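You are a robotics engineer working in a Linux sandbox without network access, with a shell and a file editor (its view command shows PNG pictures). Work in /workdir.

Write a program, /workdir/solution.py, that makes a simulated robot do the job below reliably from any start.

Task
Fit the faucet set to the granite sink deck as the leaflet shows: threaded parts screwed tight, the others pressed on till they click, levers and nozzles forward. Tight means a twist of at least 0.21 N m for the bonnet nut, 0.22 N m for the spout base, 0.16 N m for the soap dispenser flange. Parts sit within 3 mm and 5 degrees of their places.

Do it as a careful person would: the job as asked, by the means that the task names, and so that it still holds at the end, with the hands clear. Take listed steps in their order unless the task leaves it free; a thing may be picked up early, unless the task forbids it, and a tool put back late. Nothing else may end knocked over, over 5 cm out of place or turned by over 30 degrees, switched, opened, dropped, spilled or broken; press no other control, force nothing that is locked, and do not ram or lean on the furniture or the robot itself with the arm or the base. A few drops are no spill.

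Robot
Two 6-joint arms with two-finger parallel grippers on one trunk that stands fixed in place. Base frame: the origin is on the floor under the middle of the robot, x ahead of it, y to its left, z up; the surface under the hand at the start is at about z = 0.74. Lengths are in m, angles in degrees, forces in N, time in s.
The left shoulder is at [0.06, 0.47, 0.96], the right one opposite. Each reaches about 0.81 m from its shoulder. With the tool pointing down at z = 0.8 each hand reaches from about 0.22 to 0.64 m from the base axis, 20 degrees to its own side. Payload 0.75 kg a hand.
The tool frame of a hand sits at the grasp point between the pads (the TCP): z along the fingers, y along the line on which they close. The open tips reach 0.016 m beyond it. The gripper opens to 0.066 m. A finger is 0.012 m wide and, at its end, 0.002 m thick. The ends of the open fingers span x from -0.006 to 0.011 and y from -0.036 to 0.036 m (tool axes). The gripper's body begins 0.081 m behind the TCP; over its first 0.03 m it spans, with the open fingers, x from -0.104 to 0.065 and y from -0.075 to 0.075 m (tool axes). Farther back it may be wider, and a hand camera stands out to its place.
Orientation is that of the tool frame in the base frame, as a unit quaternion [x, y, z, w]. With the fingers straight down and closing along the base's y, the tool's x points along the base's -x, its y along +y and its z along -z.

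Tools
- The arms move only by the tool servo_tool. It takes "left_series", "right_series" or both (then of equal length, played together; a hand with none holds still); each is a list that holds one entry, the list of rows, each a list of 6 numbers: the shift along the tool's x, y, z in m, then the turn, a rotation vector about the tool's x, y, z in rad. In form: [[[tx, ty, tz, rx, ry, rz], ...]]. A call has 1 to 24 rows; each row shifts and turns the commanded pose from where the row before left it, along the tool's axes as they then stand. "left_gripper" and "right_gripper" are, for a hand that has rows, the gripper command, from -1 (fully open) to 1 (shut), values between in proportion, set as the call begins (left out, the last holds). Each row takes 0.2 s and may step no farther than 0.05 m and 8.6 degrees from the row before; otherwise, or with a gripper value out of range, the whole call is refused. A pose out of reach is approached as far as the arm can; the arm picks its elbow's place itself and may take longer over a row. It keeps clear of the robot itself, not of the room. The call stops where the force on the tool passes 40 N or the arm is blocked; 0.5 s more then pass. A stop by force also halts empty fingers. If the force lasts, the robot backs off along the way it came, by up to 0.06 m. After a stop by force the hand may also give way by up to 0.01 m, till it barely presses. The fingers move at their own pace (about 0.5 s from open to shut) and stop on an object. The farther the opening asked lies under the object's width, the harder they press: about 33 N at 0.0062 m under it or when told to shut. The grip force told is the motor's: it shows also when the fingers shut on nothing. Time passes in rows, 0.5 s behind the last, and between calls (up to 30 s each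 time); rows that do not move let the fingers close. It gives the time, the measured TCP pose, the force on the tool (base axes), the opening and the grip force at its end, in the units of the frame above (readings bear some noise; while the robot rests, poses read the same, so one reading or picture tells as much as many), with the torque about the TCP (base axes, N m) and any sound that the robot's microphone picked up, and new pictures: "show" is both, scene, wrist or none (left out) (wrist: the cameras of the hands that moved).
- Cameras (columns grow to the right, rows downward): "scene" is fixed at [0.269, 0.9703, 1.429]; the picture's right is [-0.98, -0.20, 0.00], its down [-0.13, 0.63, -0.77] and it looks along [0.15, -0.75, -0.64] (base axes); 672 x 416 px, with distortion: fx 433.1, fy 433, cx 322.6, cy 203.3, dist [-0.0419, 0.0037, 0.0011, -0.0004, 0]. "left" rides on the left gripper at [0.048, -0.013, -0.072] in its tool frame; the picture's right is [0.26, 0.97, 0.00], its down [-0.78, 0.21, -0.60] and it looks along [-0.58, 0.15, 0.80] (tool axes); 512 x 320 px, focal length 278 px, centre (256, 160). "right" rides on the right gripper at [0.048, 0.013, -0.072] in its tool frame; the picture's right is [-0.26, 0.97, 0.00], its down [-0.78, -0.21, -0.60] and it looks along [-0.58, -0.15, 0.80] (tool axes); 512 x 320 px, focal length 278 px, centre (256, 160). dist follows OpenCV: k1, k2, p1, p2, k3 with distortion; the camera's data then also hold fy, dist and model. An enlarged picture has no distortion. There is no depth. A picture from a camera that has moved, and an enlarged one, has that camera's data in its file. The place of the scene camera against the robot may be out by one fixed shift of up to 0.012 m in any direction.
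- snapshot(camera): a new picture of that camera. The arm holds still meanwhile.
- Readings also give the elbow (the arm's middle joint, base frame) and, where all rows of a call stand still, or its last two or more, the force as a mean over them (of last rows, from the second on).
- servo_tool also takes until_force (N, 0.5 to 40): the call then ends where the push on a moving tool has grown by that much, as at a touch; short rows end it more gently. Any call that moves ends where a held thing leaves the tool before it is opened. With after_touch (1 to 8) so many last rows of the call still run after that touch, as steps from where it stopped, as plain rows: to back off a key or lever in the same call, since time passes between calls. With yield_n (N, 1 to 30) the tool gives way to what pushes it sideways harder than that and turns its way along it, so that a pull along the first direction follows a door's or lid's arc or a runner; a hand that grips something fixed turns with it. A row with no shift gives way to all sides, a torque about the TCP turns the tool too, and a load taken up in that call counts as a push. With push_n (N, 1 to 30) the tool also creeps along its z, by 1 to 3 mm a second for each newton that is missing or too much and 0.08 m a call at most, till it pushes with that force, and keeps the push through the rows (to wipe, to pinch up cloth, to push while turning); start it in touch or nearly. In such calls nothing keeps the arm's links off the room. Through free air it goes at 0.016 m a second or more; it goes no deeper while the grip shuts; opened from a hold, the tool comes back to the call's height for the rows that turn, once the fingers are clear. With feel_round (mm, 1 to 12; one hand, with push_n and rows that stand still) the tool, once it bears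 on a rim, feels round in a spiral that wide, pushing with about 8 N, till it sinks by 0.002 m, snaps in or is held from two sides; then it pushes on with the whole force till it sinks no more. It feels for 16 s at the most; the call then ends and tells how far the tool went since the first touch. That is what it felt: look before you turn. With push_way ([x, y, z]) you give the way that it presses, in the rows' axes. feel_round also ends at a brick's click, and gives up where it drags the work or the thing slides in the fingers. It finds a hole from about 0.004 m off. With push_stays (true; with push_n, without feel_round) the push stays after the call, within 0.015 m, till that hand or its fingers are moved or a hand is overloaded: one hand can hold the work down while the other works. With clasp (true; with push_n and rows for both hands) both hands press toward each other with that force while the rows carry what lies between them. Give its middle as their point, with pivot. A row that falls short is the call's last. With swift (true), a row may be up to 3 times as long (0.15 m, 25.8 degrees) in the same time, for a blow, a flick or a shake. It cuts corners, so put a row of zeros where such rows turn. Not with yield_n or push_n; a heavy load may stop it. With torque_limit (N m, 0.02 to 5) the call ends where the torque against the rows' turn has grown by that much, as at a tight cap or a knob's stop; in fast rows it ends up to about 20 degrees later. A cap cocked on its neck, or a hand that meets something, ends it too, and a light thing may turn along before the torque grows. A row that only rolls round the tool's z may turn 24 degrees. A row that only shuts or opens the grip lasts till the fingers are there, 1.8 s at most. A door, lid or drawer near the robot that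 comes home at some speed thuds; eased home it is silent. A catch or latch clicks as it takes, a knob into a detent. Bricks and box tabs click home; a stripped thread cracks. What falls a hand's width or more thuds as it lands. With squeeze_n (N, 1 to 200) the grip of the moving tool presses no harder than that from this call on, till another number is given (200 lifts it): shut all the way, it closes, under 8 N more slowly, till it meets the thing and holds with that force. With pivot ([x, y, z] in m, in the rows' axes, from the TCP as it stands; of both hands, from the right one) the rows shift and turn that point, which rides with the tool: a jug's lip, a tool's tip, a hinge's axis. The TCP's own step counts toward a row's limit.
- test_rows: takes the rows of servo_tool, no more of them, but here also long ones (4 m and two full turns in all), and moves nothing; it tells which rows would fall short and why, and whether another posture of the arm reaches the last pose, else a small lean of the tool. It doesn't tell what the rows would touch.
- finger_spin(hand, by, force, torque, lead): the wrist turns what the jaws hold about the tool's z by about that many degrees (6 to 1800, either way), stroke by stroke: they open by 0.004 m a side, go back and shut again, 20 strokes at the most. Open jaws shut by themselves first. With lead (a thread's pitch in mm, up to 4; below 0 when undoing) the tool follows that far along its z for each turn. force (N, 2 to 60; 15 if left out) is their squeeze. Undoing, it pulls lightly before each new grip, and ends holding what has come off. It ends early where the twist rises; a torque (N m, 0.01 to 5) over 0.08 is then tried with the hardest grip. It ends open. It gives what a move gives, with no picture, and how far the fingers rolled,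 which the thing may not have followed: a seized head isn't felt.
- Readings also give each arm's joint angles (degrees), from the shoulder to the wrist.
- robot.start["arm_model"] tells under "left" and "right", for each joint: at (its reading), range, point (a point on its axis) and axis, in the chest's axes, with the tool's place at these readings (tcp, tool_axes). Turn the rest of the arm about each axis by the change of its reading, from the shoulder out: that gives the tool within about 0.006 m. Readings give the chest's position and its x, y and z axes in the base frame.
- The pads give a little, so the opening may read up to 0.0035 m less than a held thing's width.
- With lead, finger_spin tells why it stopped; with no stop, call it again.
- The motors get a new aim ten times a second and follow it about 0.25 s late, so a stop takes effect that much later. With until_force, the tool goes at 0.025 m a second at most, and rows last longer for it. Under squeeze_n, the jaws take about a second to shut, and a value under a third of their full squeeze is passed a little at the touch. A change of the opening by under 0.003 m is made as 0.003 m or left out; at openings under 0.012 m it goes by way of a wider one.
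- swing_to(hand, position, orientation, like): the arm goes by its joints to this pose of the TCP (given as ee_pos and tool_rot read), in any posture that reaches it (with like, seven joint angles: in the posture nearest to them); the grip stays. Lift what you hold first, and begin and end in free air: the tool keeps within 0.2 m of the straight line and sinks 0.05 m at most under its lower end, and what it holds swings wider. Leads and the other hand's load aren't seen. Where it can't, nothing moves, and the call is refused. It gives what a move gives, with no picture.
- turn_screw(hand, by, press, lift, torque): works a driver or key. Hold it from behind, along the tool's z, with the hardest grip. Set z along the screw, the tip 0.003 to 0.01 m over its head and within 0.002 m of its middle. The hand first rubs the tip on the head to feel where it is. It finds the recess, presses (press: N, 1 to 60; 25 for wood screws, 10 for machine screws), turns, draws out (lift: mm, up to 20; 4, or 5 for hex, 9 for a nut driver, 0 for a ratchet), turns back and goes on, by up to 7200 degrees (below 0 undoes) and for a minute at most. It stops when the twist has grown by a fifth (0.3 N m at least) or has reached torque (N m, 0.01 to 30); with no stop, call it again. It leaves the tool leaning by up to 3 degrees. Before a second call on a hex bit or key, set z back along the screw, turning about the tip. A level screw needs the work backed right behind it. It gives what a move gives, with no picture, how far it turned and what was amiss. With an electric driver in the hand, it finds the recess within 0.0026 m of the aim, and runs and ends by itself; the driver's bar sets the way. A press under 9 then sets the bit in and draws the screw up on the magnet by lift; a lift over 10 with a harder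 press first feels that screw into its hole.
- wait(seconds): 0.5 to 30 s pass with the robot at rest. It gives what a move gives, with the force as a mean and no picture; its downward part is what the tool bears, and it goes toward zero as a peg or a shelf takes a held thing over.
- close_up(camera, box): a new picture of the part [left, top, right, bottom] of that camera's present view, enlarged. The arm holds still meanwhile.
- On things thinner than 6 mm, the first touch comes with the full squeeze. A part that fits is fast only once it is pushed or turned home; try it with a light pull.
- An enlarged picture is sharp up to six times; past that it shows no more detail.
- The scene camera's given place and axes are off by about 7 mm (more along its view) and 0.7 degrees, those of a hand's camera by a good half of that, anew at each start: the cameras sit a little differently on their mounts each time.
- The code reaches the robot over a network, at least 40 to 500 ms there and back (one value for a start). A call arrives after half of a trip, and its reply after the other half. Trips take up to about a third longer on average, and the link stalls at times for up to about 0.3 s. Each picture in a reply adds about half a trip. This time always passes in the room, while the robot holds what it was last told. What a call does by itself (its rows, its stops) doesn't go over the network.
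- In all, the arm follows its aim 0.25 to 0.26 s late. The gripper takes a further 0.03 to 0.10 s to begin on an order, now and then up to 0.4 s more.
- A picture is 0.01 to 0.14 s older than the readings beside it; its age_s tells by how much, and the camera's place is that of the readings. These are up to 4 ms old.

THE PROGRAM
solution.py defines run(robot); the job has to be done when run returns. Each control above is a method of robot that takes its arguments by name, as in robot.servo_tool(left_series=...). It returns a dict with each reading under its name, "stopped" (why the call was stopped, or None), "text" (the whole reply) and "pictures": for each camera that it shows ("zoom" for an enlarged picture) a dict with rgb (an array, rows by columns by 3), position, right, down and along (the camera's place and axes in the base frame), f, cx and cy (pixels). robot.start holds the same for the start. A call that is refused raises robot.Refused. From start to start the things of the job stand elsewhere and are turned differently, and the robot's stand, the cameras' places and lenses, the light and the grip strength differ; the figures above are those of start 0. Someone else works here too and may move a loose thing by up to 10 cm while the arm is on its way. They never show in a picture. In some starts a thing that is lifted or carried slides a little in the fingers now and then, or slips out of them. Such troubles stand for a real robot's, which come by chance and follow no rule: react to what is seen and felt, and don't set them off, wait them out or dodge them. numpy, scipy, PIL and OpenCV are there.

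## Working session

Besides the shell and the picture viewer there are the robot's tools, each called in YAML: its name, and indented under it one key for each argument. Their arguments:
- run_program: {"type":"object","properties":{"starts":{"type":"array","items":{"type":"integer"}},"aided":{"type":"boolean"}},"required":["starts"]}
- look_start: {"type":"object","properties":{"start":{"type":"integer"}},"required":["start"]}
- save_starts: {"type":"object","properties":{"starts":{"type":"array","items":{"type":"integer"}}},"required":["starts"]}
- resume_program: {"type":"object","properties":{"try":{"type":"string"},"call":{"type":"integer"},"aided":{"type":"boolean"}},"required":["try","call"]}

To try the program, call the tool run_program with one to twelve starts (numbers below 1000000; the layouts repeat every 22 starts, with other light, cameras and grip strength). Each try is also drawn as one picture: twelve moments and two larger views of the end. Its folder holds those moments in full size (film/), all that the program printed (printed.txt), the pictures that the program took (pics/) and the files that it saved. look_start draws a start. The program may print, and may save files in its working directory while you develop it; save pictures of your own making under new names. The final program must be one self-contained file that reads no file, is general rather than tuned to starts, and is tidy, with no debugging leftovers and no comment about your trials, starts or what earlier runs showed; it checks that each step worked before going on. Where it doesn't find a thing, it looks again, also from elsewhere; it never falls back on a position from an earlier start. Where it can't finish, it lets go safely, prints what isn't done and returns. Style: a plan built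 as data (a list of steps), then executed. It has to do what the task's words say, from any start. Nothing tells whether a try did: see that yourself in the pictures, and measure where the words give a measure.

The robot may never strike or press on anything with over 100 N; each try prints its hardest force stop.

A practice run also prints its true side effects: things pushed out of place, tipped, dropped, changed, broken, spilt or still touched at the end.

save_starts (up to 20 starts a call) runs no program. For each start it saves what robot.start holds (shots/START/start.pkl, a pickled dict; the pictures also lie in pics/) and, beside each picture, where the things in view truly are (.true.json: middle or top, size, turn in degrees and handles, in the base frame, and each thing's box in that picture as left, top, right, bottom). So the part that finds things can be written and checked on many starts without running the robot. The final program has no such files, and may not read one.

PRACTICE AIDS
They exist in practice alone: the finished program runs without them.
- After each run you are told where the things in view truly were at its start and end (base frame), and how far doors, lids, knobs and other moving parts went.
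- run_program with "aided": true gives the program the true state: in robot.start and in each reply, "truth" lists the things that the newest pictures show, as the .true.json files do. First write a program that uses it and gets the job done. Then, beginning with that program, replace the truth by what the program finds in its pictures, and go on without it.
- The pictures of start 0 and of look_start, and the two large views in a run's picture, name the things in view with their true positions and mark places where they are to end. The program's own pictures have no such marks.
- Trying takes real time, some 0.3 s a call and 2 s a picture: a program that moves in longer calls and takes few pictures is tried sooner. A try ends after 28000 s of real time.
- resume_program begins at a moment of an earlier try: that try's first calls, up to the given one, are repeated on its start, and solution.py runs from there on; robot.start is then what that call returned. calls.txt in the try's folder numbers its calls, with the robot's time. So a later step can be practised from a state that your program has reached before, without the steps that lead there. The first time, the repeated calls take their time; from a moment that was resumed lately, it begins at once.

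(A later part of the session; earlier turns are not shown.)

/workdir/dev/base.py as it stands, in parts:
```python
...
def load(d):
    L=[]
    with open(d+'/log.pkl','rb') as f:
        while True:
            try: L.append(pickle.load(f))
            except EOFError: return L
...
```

```bash
cd /workdir; cat src/80_fitter.py src/90_job.py; cat dev/harness.py dev/build.py dev/o.sh
```

```text
# ---------------------------------------------------------------- fitting parts to the deck

TWIST_FRICTION = 0.1


class Fitter(Surveyor):
    """Sets parts into their seats, fastens them and checks them."""

    def follow_deck(self, views, point, others=()):
        """Corrects the place of the deck and of all on it by views of a point's surroundings; returns the correction."""
        error, score = locate(self.scene.assembly(), np.eye(4), views, (2, 2, 1.2, 0.15, 0.15, 0.4), shift(*point), others)
        if 0 < score < FOUND:
            raise Lost("the deck is not where it was")
        moved = shift(*apply(error, point[None])[0]) @ turn(2, heading(error)) @ shift(*-point)
        for thing in self.scene.on_deck():
            thing.pose = moved @ thing.pose
        return moved

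    def headroom(self, step):
        """Height over its seat from which a part is clear of all that stands at its station."""
        home = self.home(step)
        return max(apply(thing.pose, thing.shape.surface)[:, 2].max() for thing in self.scene.things
                   if not thing.loose and np.linalg.norm((thing.pose - home)[:2, 3]) < 0.01) - home[2, 3]

    def line_up(self, step, goal):
        """Brings the load near its seat, and returns the goal as seen from there."""
        arm, mouth = self.arm, shift(z=self.headroom(step)) @ goal
        rim = apply(mouth, lathe((14, -8), (14, 0), (7, 0), sides=12)[0].reshape(-1, 3))
        self.travel(self.lookout(mouth @ inverse(self.hold), rim, rises=(20, 35, 50, 65), margin=1), show="wrist")
        view = arm.view()
        self.measure_hold()
        return self.follow_deck([view, view.enlarged(rim)], mouth[:3, 3], [(self.load.shape, view.tool @ self.hold)]) @ goal

    def enter(self, step, seat):
        """Feels for the mouth of the seat with light touches, and returns the tool's seated pose as felt, or None."""
        arm, top, entry = self.arm, self.headroom(step), (step.entry - step.seat) * MM
        inside = ((step.entry + step.slides) / 2 - step.seat) * MM
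        stops = np.r_[top + 0.018, np.linspace(top + 0.01, entry + 0.004, 2 + int((top - entry) / 0.008))]
        spots = np.stack(np.meshgrid(*[np.linspace(-5, 5, 21) * MM] * 2), -1)
        chance, spot = np.exp(-0.5 * (spots ** 2).sum(-1) / (1.3 * MM) ** 2), np.zeros(2)
        for _ in range(5):
            aim = shift(*spot) @ seat
            for height in stops:
                arm.glide(shift(z=height) @ aim, step=0.006)
                if (arm.pose - arm.target)[2, 3] > 6 * MM:
                    break
                arm.learn_trim((0.7, 0.7, 0.5))
            tried = (arm.pose - seat)[:2, 3]
            if self.press(aim, 8, inside - 1.2 * MM) < inside:
                return shift(*(arm.pose - seat)[:2, 3]) @ seat
            chance *= 1 - 0.85 * np.exp(-(((spots - tried) ** 2).sum(-1) / (1.3 * MM) ** 2) ** 2)
            spot = spots.reshape(-1, 2)[ndimage.gaussian_filter(chance, 2).argmax()]
            arm.push = 0
            arm.glide(shift(z=top + 0.024) @ aim)
        return None

    def press(self, seat, force, depth=-1):
        """Pushes straight down until the tool is below the depth or sinks no more; returns its height over the seat.

        What the tool stays behind its command is asked of the joints as a force, so that the push does not slant.
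        """
        arm = self.arm
        now, trim, clicks = arm.pose[2, 3] - seat[2, 3], arm.trim, arm.clicks
        height = min(arm.target[2, 3] - seat[2, 3] - arm.push * arm.give, now)
        for _ in range(40):
            before, limit = now, now - 0.003 - force * arm.give
            height = max(height - 0.004 - min(arm.push, 4) * arm.give, limit)
            level = max(height, now - 0.003)
            arm.learn_trim((0.55, 0.55, 0))
            arm.push = (level - height) / arm.give + 0.1
            arm.glide(shift(z=level) @ seat, step=0.003)
            now = arm.pose[2, 3] - seat[2, 3]
            if arm.cut_short or arm.clicks > clicks or now < depth or height == limit and before - now < 0.4 * MM:
                break
        arm.trim = trim
        self.feel_load()
        return now

    def ease(self):
        """Takes the push off."""
        arm = self.arm
        arm.push = 0
        arm.glide(shift(z=(arm.pose - arm.target)[2, 3] - MM) @ arm.target)

    def stroke(self, pose):
        """The least and the greatest angle by which the hand can go round a part at this pose."""
        arm, hand, relief = self.arm, self.scene.hand, self.scene.relief(self.load)
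        angles = np.arange(-130, 131, 5) * DEG
        tools = pose @ turn(2, angles) @ inverse(self.hold)
        q = arm.solve(tools, arm.goal)
        free = arm.comfortable(q) & np.isfinite(relief.crowding(apply(tools, hand.points(self.grip.gap)), hand.margins))
        smooth = np.abs(np.diff(q, axis=0)).max(1) < 16 * DEG
        low = high = len(angles) // 2
        while high - low < 24:
            ways = [(abs(q[new, 5]), new) for new, link in ((low - 1, low - 1), (high + 1, high))
                    if 0 <= new < len(angles) and free[new] and smooth[link]]
            if not ways:
                break
            low, high = min(low, min(ways)[1]), max(high, min(ways)[1])
        return angles[low], angles[high]

    def screw(self, step, seat):
        """Turns the load home stroke by stroke, then tightens it in small steps; returns the twist reached."""
        arm = self.arm
        self.press(seat, 3)
        self.ease()
        pose = shift(z=2 * MM) @ seat @ self.hold
        low, high = self.stroke(pose)
        period = 2 * math.pi / self.grip.sides if self.grip.sides else 5 * DEG

        def go_round(start, end, height=0.0, pace=7.5 * DEG, **options):
            angles = np.linspace(start, end, int(abs(end - start) / pace) + 2)[1:]
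            arm.play(arm.through(shift(z=height) @ pose @ turn(2, angles) @ inverse(self.hold)), **options)

        def regrip(start, end):
            arm.fingers(self.grip.gap)
            if not arm.aim_known:
                arm.swing(arm.solve(pose @ turn(2, start) @ inverse(self.hold), arm.goal))
            go_round(start, end)
            arm.learn_trim((0.5, 0.5, 0.5))
            arm.fingers(0)
            return end

        angle, turned, twists = 0.0, 0.0, None
        while turned < 5.5 * 2 * math.pi:
            if angle < low + DEG or not arm.aim_known:
                angle = regrip(angle, angle + (high - angle + DEG) // period * period)
            elif twists is None:
                go_round(angle, low, -1.5 * MM, 6 * DEG, rest=0, torque_limit=0.15)
                reached = heading(inverse(pose) @ arm.pose @ self.hold) if arm.cut_short else low
                angle, turned, twists = reached, turned + max(angle - reached, 5 * DEG), [] if arm.cut_short else None
            else:
                go_round(angle, angle - 3 * DEG, -MM, rest=1)
                angle, twists = angle - 3 * DEG, twists + [arm.torque[2] - TWIST_FRICTION]
                if twists[-1] > 1.7 * step.twist or len(twists) > 12 and max(twists) > 1.15 * step.twist:
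                    return max(twists)
                if len(twists) > 12:
                    twists = None
        raise Failed("the thread does not take")

    def insert(self, step, goal):
        """Sets the load into the mouth of its seat, and returns the tool's seated pose."""
        for _ in range(3):
            goal = self.line_up(step, goal)
            seat = self.enter(step, goal @ inverse(self.hold))
            if seat is not None:
                return seat
        raise Failed(f"the {step.part} does not go in")

    def fasten(self, step, seat):
        """Screws or presses the load home and lets go of it; returns whether it was felt or heard to get fast."""
        if step.twist:
            fast = self.screw(step, seat) > step.twist
        else:
            clicks = self.arm.clicks
            self.press(seat, step.push, (step.release + 2 if step.release else -12) * MM)
            self.ease()
            fast = self.arm.clicks > clicks or not step.clicks
        self.let_go()
        return fast

    def fasten_again(self, step, thing):
        """Presses on the top of a part that is not home yet, or else takes hold of it anew."""
        if family(step.part) not in TOPS:
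            move = self.router.regrasp(thing, bool(step.twist))
            self.aim_at(thing, move)
            self.grab(thing, move)
            return self.fasten(step, shift(z=(self.home(step) - thing.pose)[2, 3]) @ self.arm.target)
        move = self.router.push_on(thing)
        self.aim_at(thing, move)
        arm, tool = self.arm, thing.pose @ move.grasp
        arm.set_gap(move.grip.gap)
        self.travel(shift(z=0.03) @ tool)
        arm.approach(shift(z=2 * MM) @ tool, -UP)
        self.press(shift(z=(self.home(step) - thing.pose)[2, 3]) @ tool, step.push, -6 * MM)
        self.ease()
        arm.glide(shift(z=0.03) @ tool)
        return True

    def straighten(self, step, thing):
        """Turns a part in its seat towards the front."""
        move = self.router.next_turn(thing, self.home(step))
        if self.aim_at(thing, move):
            self.grab(thing, move)
            arm, start, angle = self.arm, self.arm.target, heading(inverse(thing.pose) @ move.pose)
            angles = np.linspace(0, angle, int(abs(angle) / (4 * DEG)) + 3)[1:]
            arm.play(arm.through(thing.pose @ turn(2, angles) @ inverse(thing.pose) @ start))
            self.let_go()

    def check(self, step, thing):
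        """Looks at a part on its station, and returns its height over its seat and its turn from forward."""
        view = self.look_at(thing, self.arm.target)
        self.follow_deck([view], thing.pose[:3, 3], [(thing.shape, thing.pose)])
        home = self.home(step)
        expected = home @ turn(2, heading(inverse(home) @ thing.pose))
        views, others = [view, view.enlarged(apply(expected, corners(thing.shape)))], self.scene.around(thing.middle, thing)
        thing.pose, score = locate(thing.shape, expected, views, (0.4, 0.4, 3, 0.7, 0.7, 4), expected, others)
        if score < FOUND:
            raise Lost(f"the {step.part} is not on its station")
        return (thing.pose - home)[2, 3], heading(inverse(home) @ thing.pose) if family(step.part) in KEYED else 0.0
# ---------------------------------------------------------------- the job

ATTEMPTS = 6
HEIGHT_TOLERANCE = 3 * MM
TURN_TOLERANCE = 3 * DEG


class Job(Fitter):
    """Works through a plan, and starts a step over when it goes wrong."""

    def __init__(self, robot, plan):
        super().__init__(robot)
        self.troubles = (Failed, robot.Refused)
        self.to_do = list(plan)

    def fetch(self, step, thing):
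        """Gets a part into a hand that can fit it, and returns the part's goal."""
        for _ in range(8):
            move = self.router.next_move(thing, shift(z=step.release * MM) @ self.home(step), bool(step.twist))
            if self.aim_at(thing, move):
                self.grab(thing, move)
                self.lift()
                if move.final:
                    return shift(z=-step.release * MM) @ move.pose
                self.set_down(move.pose)
        raise Failed(f"the {step.part} can't be brought to its station")

    def finish(self, step, thing, fast):
        """Checks a part on its station, and presses or turns it until it sits right."""
        presses = 0
        for _ in range(14):
            height, turned = self.check(step, thing)
            if abs(turned) > TURN_TOLERANCE:
                self.straighten(step, thing)
            elif fast and height < HEIGHT_TOLERANCE + presses * MM:
                return
            elif presses < 3:
                fast, presses = self.fasten_again(step, thing), presses + 1
            else:
                break
        raise Failed(f"the {step.part} does not sit right")

    def fit(self, step):
        home = self.home(step)
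        things = [thing for thing in self.scene.things if thing.kind == step.part and thing.loose]
        if not things:
            raise Lost(f"the {step.part} can't be found")
        thing, fast = min(things, key=lambda thing: np.linalg.norm((thing.pose - home)[:3, 3])), False
        if np.linalg.norm((thing.pose - home)[:2, 3]) > 4 * MM or thing.pose[2, 2] < math.cos(5 * DEG):
            fast = self.fasten(step, self.insert(step, self.fetch(step, thing)))
        self.finish(step, thing, fast)
        home = self.home(step)
        thing.pose, thing.loose = home @ turn(2, heading(inverse(home) @ thing.pose)), False

    def free_hand(self):
        """Takes the hand away from the work, and leaves on the table what it holds."""
        arm = self.arm
        arm.push = 0
        if self.load:
            self.set_down(self.router.aside(arm, self.load, self.hold))
        else:
            arm.fingers(max(arm.gap, (1 - arm.grip) / 2 * GRIP_OPEN))
            arm.glide(self.standoff(arm.target), step=0.008)

    def carry_out(self):
        """Fits the parts one by one; those that it could not fit stay in to_do."""
        failures, surveyed = 0, False
        while self.to_do and failures < ATTEMPTS:
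            step = self.to_do[0]
            try:
                if failures:
                    self.free_hand()
                if not surveyed:
                    self.survey(self.to_do)
                surveyed = True
                self.fit(step)
                print(f"{step.part} fitted at the {step.station}")
                self.to_do, failures = self.to_do[1:], 0
            except self.troubles as trouble:
                print(f"{step.part}: {trouble}")
                failures, surveyed = failures + 1, False

    def withdraw(self):
        """Lets go of everything and parks the arm."""
        for action in [self.free_hand] * bool(self.to_do) + [self.park]:
            try:
                action()
            except self.troubles as trouble:
                print(trouble)


def run(robot):
    job = Job(robot, PLAN)
    job.carry_out()
    job.withdraw()
    print("Not done: " + ", ".join(step.part for step in job.to_do) if job.to_do else "All parts are fitted.")
"""dev wrappers: log of calls, overlays of fits, state snapshots"""
import lib
from lib import *
from draw import overlay,sheet
import os
class H:
    out=None;tiles=[];robot=None;t0=time.time();nsheet=0
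def say(*a):
    print(*a,file=H.out,flush=True)
def fmt(x,k=1000,n=1): return '['+' '.join(f'{v*k:.{n}f}' for v in np.ravel(x))+']'
def start(robot):
    H.out=open('out.txt','w');H.robot=Log(robot);H.tiles=[];H.nsheet=0;return H.robot
def flush():
    if H.tiles:
        x=y=h=0;W=1500;S=np.zeros((4000,W,3),np.uint8)
        for im in H.tiles:
            if x+im.shape[1]>W: x=0;y+=h+3;h=0
            S[y:y+im.shape[0],x:x+im.shape[1]]=im[:,:W];x+=im.shape[1]+3;h=max(h,im.shape[0])
        Image.fromarray(S[:y+h]).save(f'sheet{H.nsheet:02d}.jpg',quality=88);H.nsheet+=1;H.tiles=[]
def tile(im,text=None):
    im=np.ascontiguousarray(im).copy()
    if text: cv2.putText(im,text,(3,12),0,.42,(255,255,0),1)
    H.tiles.append(im)
    if sum(t.shape[0]*t.shape[1] for t in H.tiles)>1500*900: flush()
NAMES={}
_locate=lib.locate
def locate_(shape,pose,views,spread,frame=None,others=(),**k):
    p,s=_locate(shape,pose,views,spread,frame,others,**k)
    if H.out and not getattr(H,'quiet',False):
        n=NAMES.get(id(shape),'deck+');c=shape.middle if frame is None or n!='deck+' else frame[:3,3];m=apply(p,c[None])[0]-apply(pose,c[None])[0]
        say(f'   fit {n} {spread[0]} score {s:.2f} moved {fmt(m)} turned {fmt(Rotation.from_matrix(p[:3,:3]@pose[:3,:3].T).as_rotvec(),1/DEG)} -> {fmt(p[:3,3])}')
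        if spread[0]==3.5 and spread[1]<1 and s<getattr(H,'last',0)+.06: return p,s
        H.last=s
        try: tile(overlay(shape,p,views[-1],size=240,others=others,text=f'{H.base+H.robot.n} {n} {s:.2f}'))
        except Exception as e: say('overlay',e)
    return p,s
lib.locate=locate_;locate=locate_
_call=Arm.call
def call_(self,rows,**o):
    goal=self.target;r=_call(self,rows,**o);e=to_step(inverse(goal)@self.pose)
    extra=[l for l in r['text'].split('\n') if not l.startswith(('left_','right_','time_s','chest','left joints allow','right joints allow','stops so far'))]
    say(f'{H.base+H.robot.n} t{r["time_s"]:.0f} {self.name[0]} n{len(rows)} {({k:(np.round(v,2).tolist() if k in("push_way","pivot") else v) for k,v in o.items() if k!="show"} or "")} at {fmt(self.pose[:3,3])} err {fmt(self.pose[:3,3]-goal[:3,3])} {fmt(goal[:3,:3]@e[3:],1/DEG)} F{fmt(self.force,1,0)} T{fmt(self.torque,1,2)} gap {self.gap*1e3:.1f}'+(f' push {self.push:.0f}' if self.push else ''),' | '.join(x for x in extra if x.strip())[:300])
    return r
Arm.call=call_
def names(w):
    for k,s in w.scene.shapes.items(): NAMES[id(s)]=k
def scene_zoom(P,size=.08,text=''):
    c=H.robot.start['pictures']['scene'];d=np.array(P)-c['position'];z=d@c['along'];u=c['cx']+c['f']*(d@c['right'])/z;v=c['cy']+c['f']*(d@c['down'])/z;h=max(size*c['f']/z/2,30)
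    r=H.robot.close_up(camera='scene',box=[int(u-1.6*h),int(v-h),int(u+1.6*h),int(v+h)]);im=r['pictures']['zoom']['rgb']
    tile(cv2.resize(im,None,fx=240/im.shape[0],fy=240/im.shape[0],interpolation=cv2.INTER_AREA),f'{H.robot.n} {text}')
def wide(v,text=''):
    tile(cv2.resize(v.rgb[::-1,::-1],(384,240),interpolation=cv2.INTER_AREA),f'{H.robot.n} {text}')
def resumed(robot,number):
    """fills in what robot.start lacks after a resume"""
    first=pickle.load(open(f'/workdir/shots/{number}/start.pkl','rb'))
    H.first=first;robot.start={**first,**robot.start,'pictures':first['pictures']}
def snap(w,tag):
    th=w.scene.things
    S=dict(call=H.base+H.robot.n,things=[(t.kind,t.pose,t.loose) for t in th],arm=w.arm and w.arm.name,load=w.load and th.index(w.load),hold=w.hold,grip=w.grip and w.grip.__dict__,
           scene={k:v for k,v in w.scene.__dict__.items() if k not in('shapes','hand','things')},arms=[{k:getattr(a,k) for k in('errors','goal','way','trim','push','aim','aim_known','grip')} for a in w.arms])
    pickle.dump(S,open(f'snap_{tag}.pkl','wb'));say('SNAP',tag,S['call'])
H.base=0
def restore(robot,cls,fn):
    S=pickle.load(open('/workdir/runs/'+fn,'rb'));w=cls(robot);names(w);w.scene.__dict__.update(S['scene']);H.base=S['call']
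    for k,p,l in S['things']: w.scene.add(k,p,l)
    for a,d in zip(w.arms,S['arms']):
        a.__dict__.update(d);a.sample=Arm(Fake(H.first),a.name).sample;a.sample.arm=a
        if a.name==S['arm']: w.arm=a
    if S['load'] is not None: w.load=w.scene.things[S['load']];w.hold=S['hold'];w.grip=Grip(**{k:v for k,v in S['grip'].items() if k!='place'})
    return w
def side_look(w,P,size=.04,dist=.16,tilts=(62,55,48),text='',yaws=(0,-15,15,-30,30,-45,45,-60,60),px=400):
    a=w.arm;P=np.array(P);rel=w.scene.relief(w.load)
    for tilt in tilts:
      for yaw in yaws:
        for dd in(dist,dist*1.3,dist*1.7):
          R=hand_down(yaw*DEG,tilt*DEG);d=R[:3,:3]@unit(np.array([-.25,.1*a.side,.95]))
          T=shift(*(P-d*dd-R[:3,:3]@[.048,-.013*a.side,-.072]))@R;q=a.solve(T)
          if a.comfortable(q) and w.clear(q[None],rel):
            try: w.travel(T,show='wrist')
            except Failed: continue
            v=a.view().enlarged(P+size/2*np.vstack([np.eye(3),-np.eye(3)]));H.robot.note('tag',('side',text,P))
            tile(cv2.resize(v.rgb[::-1,::-1],None,fx=px/v.rgb.shape[0],fy=px/v.rgb.shape[0]),f'{H.robot.n} {text}');return v
    say('no side look',text)

def truth(w,name):
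    return [(t['centre'],t['foot_top_z'],t['yaw'],t['tilt']) for t in w.arm.reply.get('truth',[]) if name in t['name']]
def save_scene(w,V=None):
    pickle.dump((w.scene.table,[(t.kind,t.pose,t.loose) for t in w.scene.things]),open('things.pkl','wb'))
    pickle.dump([a.errors for a in w.arms],open('errors.pkl','wb'))
"""python3 dev/build.py -> writes the clean solution.py"""
import glob
open('/workdir/solution.py','w').write('\n\n'.join(open(f).read() for f in sorted(glob.glob('/workdir/src/*.py'))))
#!/bin/bash
# usage: o.sh run [from] [to] : compact log
f=$(ls -d /workdir/runs/$1*|head -1)/out.txt
awk -v a=${2:-0} -v b=${3:-99999} '{if($2 ~ /^t[0-9]+$/) n=$1} n>=a && n<=b' $f | sed -E 's/ T\[[^]]*\]//; s/(err \[[^]]*\]) \[[^]]*\]/\1/; s/ +at / /; s/ t[0-9]+ / /; s/ +$//' | cut -c1-${W:-170}
```

```bash
cd /workdir; cat solution.py; cat dev/lib.py dev/sim.py dev/simall.sh; for f in q1 q3 q4 q5 q7; do echo "--- $f"; cat tmp/$f.py; done; ls runs | tail -30; ls shots
```

```text
import sys; sys.path.insert(0,'/workdir/dev')
from harness import *
class J(Job):
    def find_all(s,views,steps,points=None):
        t=time.process_time();r=super().find_all(views,steps,points);say('FIND',len(views),r,round(time.process_time()-t));s.V=views
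        if points is not None: pickle.dump(([a.errors for a in s.arms],points,s.arm.reply.get('truth')),open('cal.pkl','wb'))
        return r
def run(robot):
    robot=start(robot);w=J(robot,PLAN);names(w)
    try:
        w.survey(PLAN);save_scene(w)
        for th in w.scene.things[7:]:
            o=w.scene.around(th.middle,th);b=best_views(w.V,apply(th.pose,th.shape.points),o,1)
            if b: tile(overlay(th.shape,th.pose,b[0],size=120,others=o,text=th.kind))
    except Failed as e: say('FAILED',e)
    finally: flush()
"""loads src/*.py into one namespace, plus dev helpers"""
import glob,pickle,sys,time,json
for _f in sorted(glob.glob('/workdir/src/*.py')): exec(compile(open(_f).read(),_f,'exec'))
np.set_printoptions(suppress=True, precision=4, linewidth=200)
from PIL import Image
sys.path.insert(0,'/workdir/dev')
from base import Log,load
class Fake:
    def __init__(s,start): s.start=start
def replay(d):
    """arms and views of a logged run"""
    L=load(d);first=L[0][2]
    if 'arm_model' not in first or 'left' not in first['pictures']:
        f=pickle.load(open('/workdir/shots/%s/start.pkl'%d.rstrip('/').split('start')[-1],'rb'));first={**f,**first,'pictures':f['pictures']}
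    rb=Fake(first);arms=[Arm(rb,'left'),Arm(rb,'right')];A={a.name:a for a in arms};V=[];tag=None;cam=None
    for i,(n,k,r) in enumerate(L):
        if n=='note':
            if k=='tag': tag=r
            continue
        if 'left_ee_pos' in r:
            for a in arms: a.note(r)
        for c,p in r['pictures'].items():
            h=k.get('camera') if c=='zoom' else c
            if h in A:
                v=View(A[h],p);v.zoom=c=='zoom';v.tag=tag;v.truth=r.get('truth');v.i=i;V.append(v)
    return arms,V,L
"""offline kinematic robot for checking routes: python3 dev/sim.py START..."""
import sys;sys.path.insert(0,'/workdir/dev')
import lib
from lib import *
def fmt(x,k=1000,n=0): return '['+' '.join(f'{v*k:.{n}f}' for v in np.ravel(x))+']'
class Rb:
    class Refused(Exception): pass
    def __init__(s,start): s.start=start
N=dict(calls=0,rows=0,pics=0)
def play(self,path,rest=2,show='none',**o):
    if len(path): self.goal=path[-1]
    assert not np.isnan(path).any()
    self.read=self.goal;N['calls']+=1;N['rows']+=len(path)+rest;N['pics']+=show!='none';self.cut_short=False;self.aim_known=True
    bad=~((np.array(path)>self.limits[:,0]-5*DEG)&(np.array(path)<self.limits[:,1]+5*DEG)).all()
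    if bad: print('   LIMITS',np.degrees(path[-1]))
Arm.play=play
Arm.swing=lambda s,q:play(s,[q])
Arm.view=lambda s:None
def fingers(s,gap,**o):
    s.set_gap(gap);s.gap=gap if gap>0.001 and gap!=.05 else W.pending
Arm.fingers=fingers
_sg=Arm.set_gap
def sg(s,g):
    _sg(s,g)
    if not W.load and g>0 and g!=.05: s.gap=g
Arm.set_gap=sg
class Sim(Job):
    def survey(s,steps):
        if s.failed: raise SystemExit
        s.failed=True
    def sight(s,t,v): pass
    def measure_hold(s): pass
    def grab(s,thing,move):
        s.pending=move.grip.width*MM;s.log.append(f'{move.arm.name[0]}{move.cost:.0f}'+('' if move.final else '>'));s.tilts=(thing.pose@move.grasp)[2,2];super().grab(thing,move)
    def line_up(self,step,goal):
        arm, mouth = self.arm, shift(z=self.headroom(step)) @ goal
        rim = apply(mouth, lathe((14, -8), (14, 0), (7, 0), sides=12)[0].reshape(-1, 3))
        t=self.lookout(mouth @ inverse(self.hold), rim, rises=(20, 35, 50, 65), margin=1);self.travel(t)
        v=arm.sample.with_gap(arm.gap);vis=v.within(v.tool@inverse(t)).shows(rim,[(self.load.shape,t@self.hold)]).mean()
        if vis<.5: self.log.append(f'(vis{vis:.1f})')
        # straight glide to the mouth must be free
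        rel=self.scene.relief(self.load,.33);top=shift(z=.018)@mouth@inverse(self.hold)
        if not self.clear(np.linspace(arm.goal,arm.solve(top,arm.goal),8),rel,1): self.log.append('(GLIDE)')
        for h in np.linspace(self.headroom(step)+.018,step.release*MM,12):
            T=shift(z=h)@goal@inverse(self.hold);arm.glide(T)
            if not arm.comfortable(arm.goal): self.log.append('(UNCOMF)');break
        return goal
    def enter(s,step,seat): return seat
    def fasten(s,step,seat):
        s.arm.glide(shift(z=step.release*MM)@seat)
        if step.twist:
            lo,hi=s.stroke(shift(z=2*MM)@seat@s.hold);s.log.append(f'(str{(hi-lo)/DEG:.0f})')
        th=s.load;s.let_go();th.pose=shift(z=-step.release*MM)@th.pose
        if family(step.part) in TOPS:
            try: m=s.router.push_on(th);s.log.append(f'(top{math.degrees(math.acos(-m.grasp[2,2])):.0f})')
            except Failed: s.log.append('(NOTOP)')
        return True
    def check(s,step,thing):
        s.look_at(thing,s.arm.target)
        return 0,heading(inverse(s.home(step))@thing.pose) if family(step.part) in KEYED else 0
    def fit(s,step):
        s.log=[];t=time.time()
        try: super().fit(step)
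        finally: print(f'{step.part}: {" ".join(s.log)} {time.time()-t:.0f}s',end='; ',flush=True)
lib.print=lambda *a:None if 'fitted' in a[0] else print('\n  !!',*a)
if __name__=='__main__':
  for d in sys.argv[1:]:
    n=int(d.split('start')[-1])%22;f=glob.glob(f'/workdir/runs/{d}/things.pkl')[0]
    class W: load=None
    W=Sim(Rb(pickle.load(open(f'/workdir/shots/{n if n<20 else 0}/start.pkl','rb'))),PLAN);W.failed=False
    table,T=pickle.load(open(f,'rb'));W.scene.table=table
    for k,p,l in T: W.scene.add(k,p,l)
    W.scene.area=np.vstack([apply(t.pose,t.shape.sparse)[:,:2] for t in W.scene.things if t.kind!='sprayer'])
    for W.arm in W.arms: W.park()
    print('\n==',d);t=time.time()
    try: W.carry_out()
    except SystemExit: pass
    print('\n',N,round(time.time()-t));N.update(calls=0,rows=0,pics=0)
#!/bin/bash
cd /workdir; a=("$@"); n=${#a[@]}; h=$(( (n+1)/2 ))
OMP_NUM_THREADS=1 timeout 560 python3 dev/sim.py "${a[@]:0:h}" > tmp/simA.txt 2>&1 &
OMP_NUM_THREADS=1 timeout 560 python3 dev/sim.py "${a[@]:h}" > tmp/simB.txt 2>&1; wait; cat tmp/simA.txt tmp/simB.txt | grep -v '^$' | sed -E 's/ [0-4]s;/;/g'
--- q1
import sys;sys.path.insert(0,'dev')
import sim
from sim import *
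def world(d,upto):
    n=int(d.split('start')[-1])%22
    class W: load=None
    sim.W=W
    W=Sim(Rb(pickle.load(open(f'/workdir/shots/{n if n<20 else 0}/start.pkl','rb'))),PLAN);W.failed=False;sim.W=W
    table,T=pickle.load(open(f'runs/{d}/things.pkl','rb'));W.scene.table=table
    for k,p,l in T: W.scene.add(k,p,l)
    W.scene.area=np.vstack([apply(t.pose,t.shape.sparse)[:,:2] for t in W.scene.things if t.kind!='sprayer'])
    for W.arm in W.arms: W.park()
    for s in PLAN[:upto]:
        t=part(W,s);t.pose=W.home(s);t.loose=False
    return W
def part(W,s): return min([t for t in W.scene.things if t.loose and t.kind==s.part],key=lambda t:np.linalg.norm((t.pose-W.home(s))[:3,3]))
if __name__=='__main__':
  for d,i in (('031_start0',11),('031_start2',12),('031_start9',10),('031_start11',10),('031_start13',4)):
    W=world(d,i);s=PLAN[i];t=part(W,s);g=W.router.grasps(t);rel=W.scene.relief(t)
    print(d,s.part,fmt(t.pose[:3,3]),fmt(W.home(s)[:3,3]),'take',[round(g.rate(a,t.pose,rel).min(),1) for a in W.arms],'fit',[round(g.rate(a,W.home(s),rel,any_spin=True).min(),1) for a in W.arms],'spots',fmt(W.router.spots(rel,.02)))
    for a in W.arms: print(fmt(np.minimum(g.rate(a,t.pose,rel).min((0,1)),99),1),'\n',fmt(np.minimum(g.rate(a,W.home(s),rel,any_spin=True).min((0,1)),99),1))
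--- q3
from q1 import *
def why(W,t,top=8,pose=None):
    g=W.router.grasps(t);hand=W.scene.hand;pose=t.pose if pose is None else pose
    rels={o:Relief(W.scene.table,[o],0) for o in W.scene.things if o is not t and np.linalg.norm(o.middle-pose[:3,3])<.35+o.shape.radius}
    for a in W.arms:
        tools=pose@g.poses;c=g.costs+posture_costs(a,tools);c[-tools[...,2,2]<math.cos(g.grips[0].steepest*DEG)]=np.inf;out=[]
        for i in np.argwhere(np.isfinite(c)):
            i=tuple(i);P=apply(tools[i],hand.points(g.grips[i[0]].gap));hit={}
            for o,r in rels.items():
                d=r.maps[(hand.margins,*r.cells(P))]-P[:,2]
                if d.max()>0: k=d.argmax();hit[o.kind]=(int((d>0).sum()),fmt(hand.points(g.grips[i[0]].gap)[k]))
            low=(P[:,2].min()-W.scene.table)*1e3
            out.append((sum(v[0] for v in hit.values())+max(-3-low,0)*3,i[0],round(SPINS[i[1]]/DEG),round(PITCHES[i[2]]/DEG),round(c[i],1),fmt(tools[i][:3,2],1,2),round(low),hit))
        print(a.name,len(out))
        for o in sorted(out,key=lambda x:x[0])[:top]: print('  ',*o)
if __name__=='__main__':
    W=world(sys.argv[1],int(sys.argv[2]));s=PLAN[int(sys.argv[2])];t=part(W,s);a=W.arms[0];print(t.kind,fmt(t.pose[:3,3]),"deck",fmt(W.scene.first("deck").pose[:3,3]),"leaflet",fmt(W.scene.first("leaflet").pose[:3,3]),"goal",fmt(W.home(s)[:3,3]));why(W,t,3);print("at goal");why(W,t,2,W.home(s))
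--- q4
from q1 import *
import os
D=sorted([d.split('/')[-2] for d in glob.glob('runs/03[12]_*/things.pkl')],key=lambda d:int(d.split('start')[1]))
if __name__=='__main__':
  for d in D:
    W=world(d,0);sc=W.scene;deck=sc.first('deck').pose;row=[]
    for t in sc.things:
        if t.kind in GRIPS or family(t.kind) in GRIPS:
            g=W.router.grasps(t);c=[min(g.rate(a,t.pose,sc.relief(t,k)).min() for a in W.arms) for k in (1,)]
            if c[0]>5:
                c+=[min(g.rate(a,t.pose,sc.relief(t,k)).min() for a in W.arms) for k in (.33,0)]
                row.append(f'{t.kind} {fmt(t.middle[:2])} rel{fmt((t.middle-deck[:3,3])[:2])} reach {min(np.linalg.norm((t.middle-a.shoulder)[:2]) for a in W.arms)*1e3:.0f} {fmt(c,1)}')
    print(d[4:],len(sc.things),fmt(deck[:2,3]),'leaf',fmt(sc.first('leaflet').pose[0,3]-deck[0,3]),'; '.join(row),flush=True)
--- q5
from q4 import *
def plan_view(sc,text='',k=.42,extra=()):
    im=np.full((int(680*k),int(1320*k),3),40,np.uint8);px=lambda P:np.c_[(0.72-P[:,1])*1e3*k,(0.9-P[:,0])*1e3*k]
    for t in sorted(sc.things,key=lambda t:t.middle[2]):
        P=apply(t.pose,t.shape.surface);P=P[np.argsort(P[:,2])];P=P[P[:,0]<.9];p=px(P).astype(int);ok=(p>=0).all(1)&(p<im.shape[1::-1]).all(1)
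        col=cv2.applyColorMap(np.clip((P[:,2]-sc.table)*1e3*2.5+40,0,255).astype(np.uint8)[:,None],cv2.COLORMAP_TURBO)[:,0,::-1]
        im[p[ok,1],p[ok,0]]=col[ok]
        if t.kind=='deck':
            f=P[:,2]<sc.table+.01;im[p[f,1],p[f,0]]=255
    for t in sc.things:
        if t.loose and family(t.kind) in GRIPS and family(t.kind) not in SLOTS: cv2.putText(im,t.kind.split()[-1][:4],tuple((px(t.middle[None])[0]+[-10,-9]).astype(int).tolist()),0,.3,(255,255,255),1)
    for s in(1,-1): cv2.circle(im,tuple(px(np.array([[.06,.47*s]]))[0].astype(int).tolist()),int(650*k),(110,110,110),1)
    for P in extra:
        p=px(P).astype(int);ok=(p>=0).all(1)&(p<im.shape[1::-1]).all(1);im[p[ok,1],p[ok,0]]=(255,0,255)
    cv2.putText(im,text,(3,12),0,.45,(255,255,0),1);return im
if __name__=='__main__':
    from draw import sheet
    sheet([plan_view(world(d,0).scene,d,.37) for d in D if int(d.split('start')[1]) in (2,4,5,6,8,12,13,18,9)],W=1480)
--- q7
from q4 import *
print(len(Hand().body),len(Hand().finger))
GRIPS['cap'].append(Grip(11,16,35.4,45,depth=3,cost=1));GRIPS['nut'].append(Grip(10.5,15.5,32,42,sides=6,depth=3,cost=1));GRIPS['nut'].append(Grip(10.5,15.5,36,45,depth=3,cost=2))
GRIPS['pump head'].append(Grip(15,21,23,33,depth=3,cost=1));GRIPS['holder'].append(Grip(34,40,31,41,depth=3,cost=1))
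for d,kinds in (('031_start2',['cap']),('032_start4',['cap']),('031_start5',['cap','pump head']),('031_start6',['nut']),('032_start8',['pump head']),('032_start12',['nut']),('031_start13',['cap','holder']),('032_start18',['cap','nut'])):
    W=world(d,0);sc=W.scene
    for k in kinds:
        t=max([t for t in sc.things if t.kind==k],key=lambda t:t.middle[0]);g=W.router.grasps(t);P={o:o.pose for o in sc.on_deck()};row=[]
        for dx in (0,10,20,30,40,50,60,80,100):
            for o in P: o.pose=shift(-dx*MM)@P[o]
            c=np.min([g.rate(a,t.pose,sc.relief(t,.33)) for a in W.arms],0).min((1,2));row.append(f'{dx}:'+'/'.join(f'{x:.0f}' if x<99 else '-' for x in c))
        for o in P: o.pose=P[o]
        print(d[4:],k,*row,flush=True)
021_start1
022_start1
023_start1
024_start1
025_start1
026_start1
027_start1
028_start1
029_start1
030_start1
031_start0
031_start11
031_start13
031_start17
031_start2
031_start5
031_start6
031_start9
032_start1
032_start10
032_start12
032_start14
032_start15
032_start16
032_start18
032_start19
032_start3
032_start4
032_start7
032_start8
0
1
10
11
12
13
14
15
16
17
18
19
2
3
4
5
6
7
8
9
```

View /workdir/start0/pics/000_scene.png

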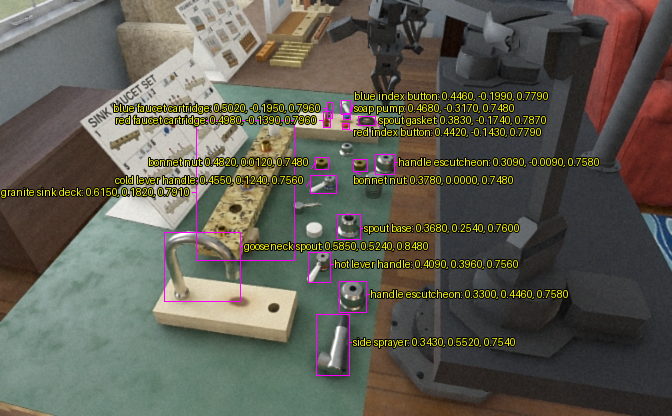

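```bash
cd /workdir; cat dev/base.py | head -60; df -h /workdir | tail -1; du -sh runs; free -m; python3 - <<'E'
import pickle
c=pickle.load(open('runs/032_start18/cal.pkl','rb'));print(c[2][:3] if c[2] else None)
E
ls shots/18 shots/18/pics; ls runs/032_start18
```

```text
import numpy as np, pickle, math
from scipy.spatial.transform import Rotation as Rot
np.set_printoptions(suppress=True, precision=4, linewidth=200)
DOWN=Rot.from_quat([0,1,0,0]).as_matrix()
def rz(d): return Rot.from_euler('z',d,degrees=True).as_matrix()
def ry(d): return Rot.from_euler('y',d,degrees=True).as_matrix()
def rx(d): return Rot.from_euler('x',d,degrees=True).as_matrix()
def ori(yaw=0,pitch=0,roll=0): return rz(yaw)@ry(-pitch)@rx(roll)@DOWN
class Log:
    """wraps robot and logs all replies"""
    def __init__(s,robot):
        s.r=robot; s.start=robot.start; s.Refused=robot.Refused; s.f=open('log.pkl','wb'); s.n=0
        pickle.dump(('start',{},robot.start),s.f); s.f.flush()
    def __getattr__(s,name):
        def call(**k):
            r=getattr(s.r,name)(**k); s.n+=1
            pickle.dump((name,k,r),s.f); s.f.flush()
            return r
        return call
    def note(s,tag,data):
        pickle.dump(('note',tag,data),s.f); s.f.flush()
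def load(d):
    L=[]
    with open(d+'/log.pkl','rb') as f:
        while True:
            try: L.append(pickle.load(f))
            except EOFError: return L
class Arm:
    def __init__(s,robot,h):
        s.robot=robot;s.h=h;s.take(robot.start);s.cp=s.p.copy();s.cR=s.R.copy()
    def take(s,r):
        h=s.h; s.last=r
        s.p=np.array(r[h+'_ee_pos']);s.R=Rot.from_quat(r[h+'_tool_rot']).as_matrix();s.q=np.array(r[h+'_joint angles']);s.F=np.array(r[h+'_wrist_force']);s.gap=r[h+'_finger_gap']
        return r
    def swing(s,p,R,**k):
        r=s.take(s.robot.swing_to(hand=s.h,position=[float(x) for x in p],orientation=[float(x) for x in Rot.from_matrix(R).as_quat()],**k)); s.cp=np.array(p,float);s.cR=R.copy(); return r
    def go(s,p,R=None,step=0.04,rest=1,**k):
        p=np.array(p,float); R=s.cR if R is None else R
        w=Rot.from_matrix(s.cR.T@R).as_rotvec()
        n=int(max(1,math.ceil(np.linalg.norm(p-s.cp)/step),math.ceil(np.degrees(np.linalg.norm(w))/8)))
        rows=[];Rc=s.cR.copy();d=(p-s.cp)/n
        for i in range(n):
            rows.append([*map(float,Rc.T@d),*map(float,w/n)]);Rc=Rc@Rot.from_rotvec(w/n).as_matrix()
        rows+=[[0.]*6]*rest
        for i in range(0,len(rows),24):
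            r=s.take(s.robot.servo_tool(**{s.h+'_series':[rows[i:i+24]]},**k))
            if r['stopped']: print('STOP',r['stopped'])
        s.cp=p;s.cR=R.copy(); return r
/dev/vda        252G  3.4G   78G   5% /
1.9G	runs
               total        used        free      shared  buff/cache   available
Mem:            3984         334        3524          13         352        3650
Swap:              0           0           0
[{'name': 'granite sink deck', 'centre': [0.555, 0.015, 0.791], 'size': [0.48, 0.11, 0.102], 'yaw': -90.0, 'tilt': 0, 'foot_top_z': [0.74, 0.842]}, {'name': 'red faucet cartridge', 'centre': [0.548, -0.315, 0.796], 'size': [0.023, 0.023, 0.056], 'yaw': -75.0, 'tilt': 0, 'foot_top_z': [0.768, 0.824]}, {'name': 'handle escutcheon', 'centre': [0.335, 0.152, 0.758], 'size': [0.05, 0.05, 0.036], 'yaw': 171.0, 'tilt': 0, 'foot_top_z': [0.74, 0.776]}]
shots/18:
pics
start.pkl

shots/18/pics:
000_left.json
000_left.png
000_left.true.json
000_right.json
000_right.png
000_right.true.json
000_scene.json
000_scene.png
000_scene.true.json
cal.pkl
calls.txt
errors.pkl
film
film.png
log.pkl
out.txt
pics
printed.txt
sheet00.jpg
solution.py
things.pkl
```

```bash
cd /workdir; dev/simall.sh 032_start1 032_start3 032_start7 032_start10 032_start14 032_start15 032_start16 032_start19
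```

```text
== 032_start1
gasket: r8> l4; blue cartridge: r4> l1; red cartridge: r4> l1; spout base: r4> l1 (str100); nut: l3 (str70); nut: l2 (str120); escutcheon: l2; escutcheon: r4> l1; cold lever: l1 (top35); hot lever: l1 (top15); blue button: r5> l2 (top35); red button: r4> l1 (top15); cap: l1 (top10); cover: l5 (top10) 6s; flange: r2 (str80); holder: r2 (top40); pump: r16> r4 (vis0.0) 6s; pump head: l5> r1 (top30); sprayer: l12> r9 r9 r4 20s; spout: l11 (vis0.0) 7s; 
 {'calls': 589, 'rows': 3800, 'pics': 84} 67
== 032_start3
gasket: r7> l3; blue cartridge: r4> l0; red cartridge: r4> l0; spout base: l1 (str120); nut: l1 (str120); nut: l1 (str120); escutcheon: l1; escutcheon: l2; cold lever: l1 (top10); hot lever: l1 (top5); blue button: r4> l1 (top10); red button: r4> l1 (top5); cap: l2 (top5); cover: l4 (vis0.3) (top5); flange: r2 (str80); holder: l1 (top20); pump: r5 (vis0.0) 10s; pump head: l3 (top30); sprayer: l8 r8 l2 12s; spout: l3 5s; 
 {'calls': 530, 'rows': 3408, 'pics': 74} 57
== 032_start7
gasket: r2; blue cartridge: r1; red cartridge: r3; spout base: r3 (str35); nut: r1 (str100); nut: l2 (str80); escutcheon: r1; escutcheon: l2; cold lever: r1 (top25); hot lever: l2 (top30); blue button: r1 (top25); red button: r4 (top30); cap: l1 (top20); cover: l1 (top20); flange: r1 (str120); holder: r1 (top10); pump: r6 12s; pump head: r1 (top5); sprayer: l12> r8 r0 22s; spout: l7 (vis0.0) 5s; 
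 {'calls': 474, 'rows': 2804, 'pics': 64} 62
== 032_start10
gasket: r8> l4; blue cartridge: r3; red cartridge: r3> l0; spout base: l1 (str120); nut: l1 (str75); nut: l1 (str120); escutcheon: l1; escutcheon: l1; cold lever: r4> l1 (top30); hot lever: l1 (top10); blue button: r3 (top30); red button: r4> l1 (top10); cap: l1 (top5); cover: l5 (top5); flange: r2 (str100); holder: r2 (top30); pump: r11> r4 (vis0.4) 7s; pump head: l4> r1 (top20); sprayer: l11 r1 13s; spout: l3; 
 {'calls': 531, 'rows': 3260, 'pics': 74} 56
== 032_start14
gasket: r3; blue cartridge: r1; red cartridge: r4> l0; spout base: l1 (str120); nut: l1 (str90); nut: l2 (str120); escutcheon: r2; escutcheon: l1; cold lever: r4> l1 (top25); hot lever: l1 (top5); blue button: r2 (top30); red button: r4> l1 (top5); cap: l1 (top5); cover: l5 (vis0.3) (top5); flange: r1 (str120); holder: r1 (top15); pump: r4; pump head: l4> r1 (top5); sprayer: l12> r8 r0 23s; spout: l3; 
 {'calls': 520, 'rows': 3226, 'pics': 72} 59
== 032_start15
gasket: r8> l4; blue cartridge: r2; red cartridge: r4> l0; spout base: l1 (str120); nut: l2 (str85); nut: l1 (str120); escutcheon: l2; escutcheon: l1; cold lever: l1 (top30); hot lever: l1 (top5); blue button: r2 (top30); red button: r4> l1 (top10); cap: l1 (top5); cover: l5 (vis0.2) (top5); flange: r1 (str120); holder: r1 (top20); pump: r11> r4 (vis0.0) 10s; pump head: l4> r1 (top10); sprayer: l11> r8 r1 27s; spout: l3; 
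 {'calls': 529, 'rows': 3238, 'pics': 74} 72
== 032_start16
gasket: r2; blue cartridge: r1; red cartridge: r3; spout base: l1 (str120); nut: l1 (str85); nut: l2 (str120); escutcheon: r1; escutcheon: l2; cold lever: r2 (top20); hot lever: l1 (top5); blue button: r1 (top20); red button: r3 (top5); cap: l1 (top5); cover: l4 (top5); flange: r1 (str120); holder: r1 (top5); pump: r4 (vis0.4); pump head: r1 (top5); sprayer: l14> r8 r0 20s; spout: l2 5s; 
 {'calls': 474, 'rows': 2924, 'pics': 64} 52
== 032_start19
gasket: r2; blue cartridge: r1; red cartridge: r4> l1; spout base: l4 (str35); nut: r2 (str95); nut: l2 (str85); escutcheon: r1; escutcheon: l1; cold lever: r1 (top25); hot lever: l1 (top25); blue button: r2 (top25); red button: r5> l1 (top30); cap: l1 (top15); cover: l7 (top15) 11s; flange: r1 (str120); holder: r1 (top10); pump: r4; pump head: r1 (top5); sprayer: l12> r8 r0 26s; spout: l7 (vis0.0) 5s; 
 {'calls': 498, 'rows': 3062, 'pics': 68} 65
```

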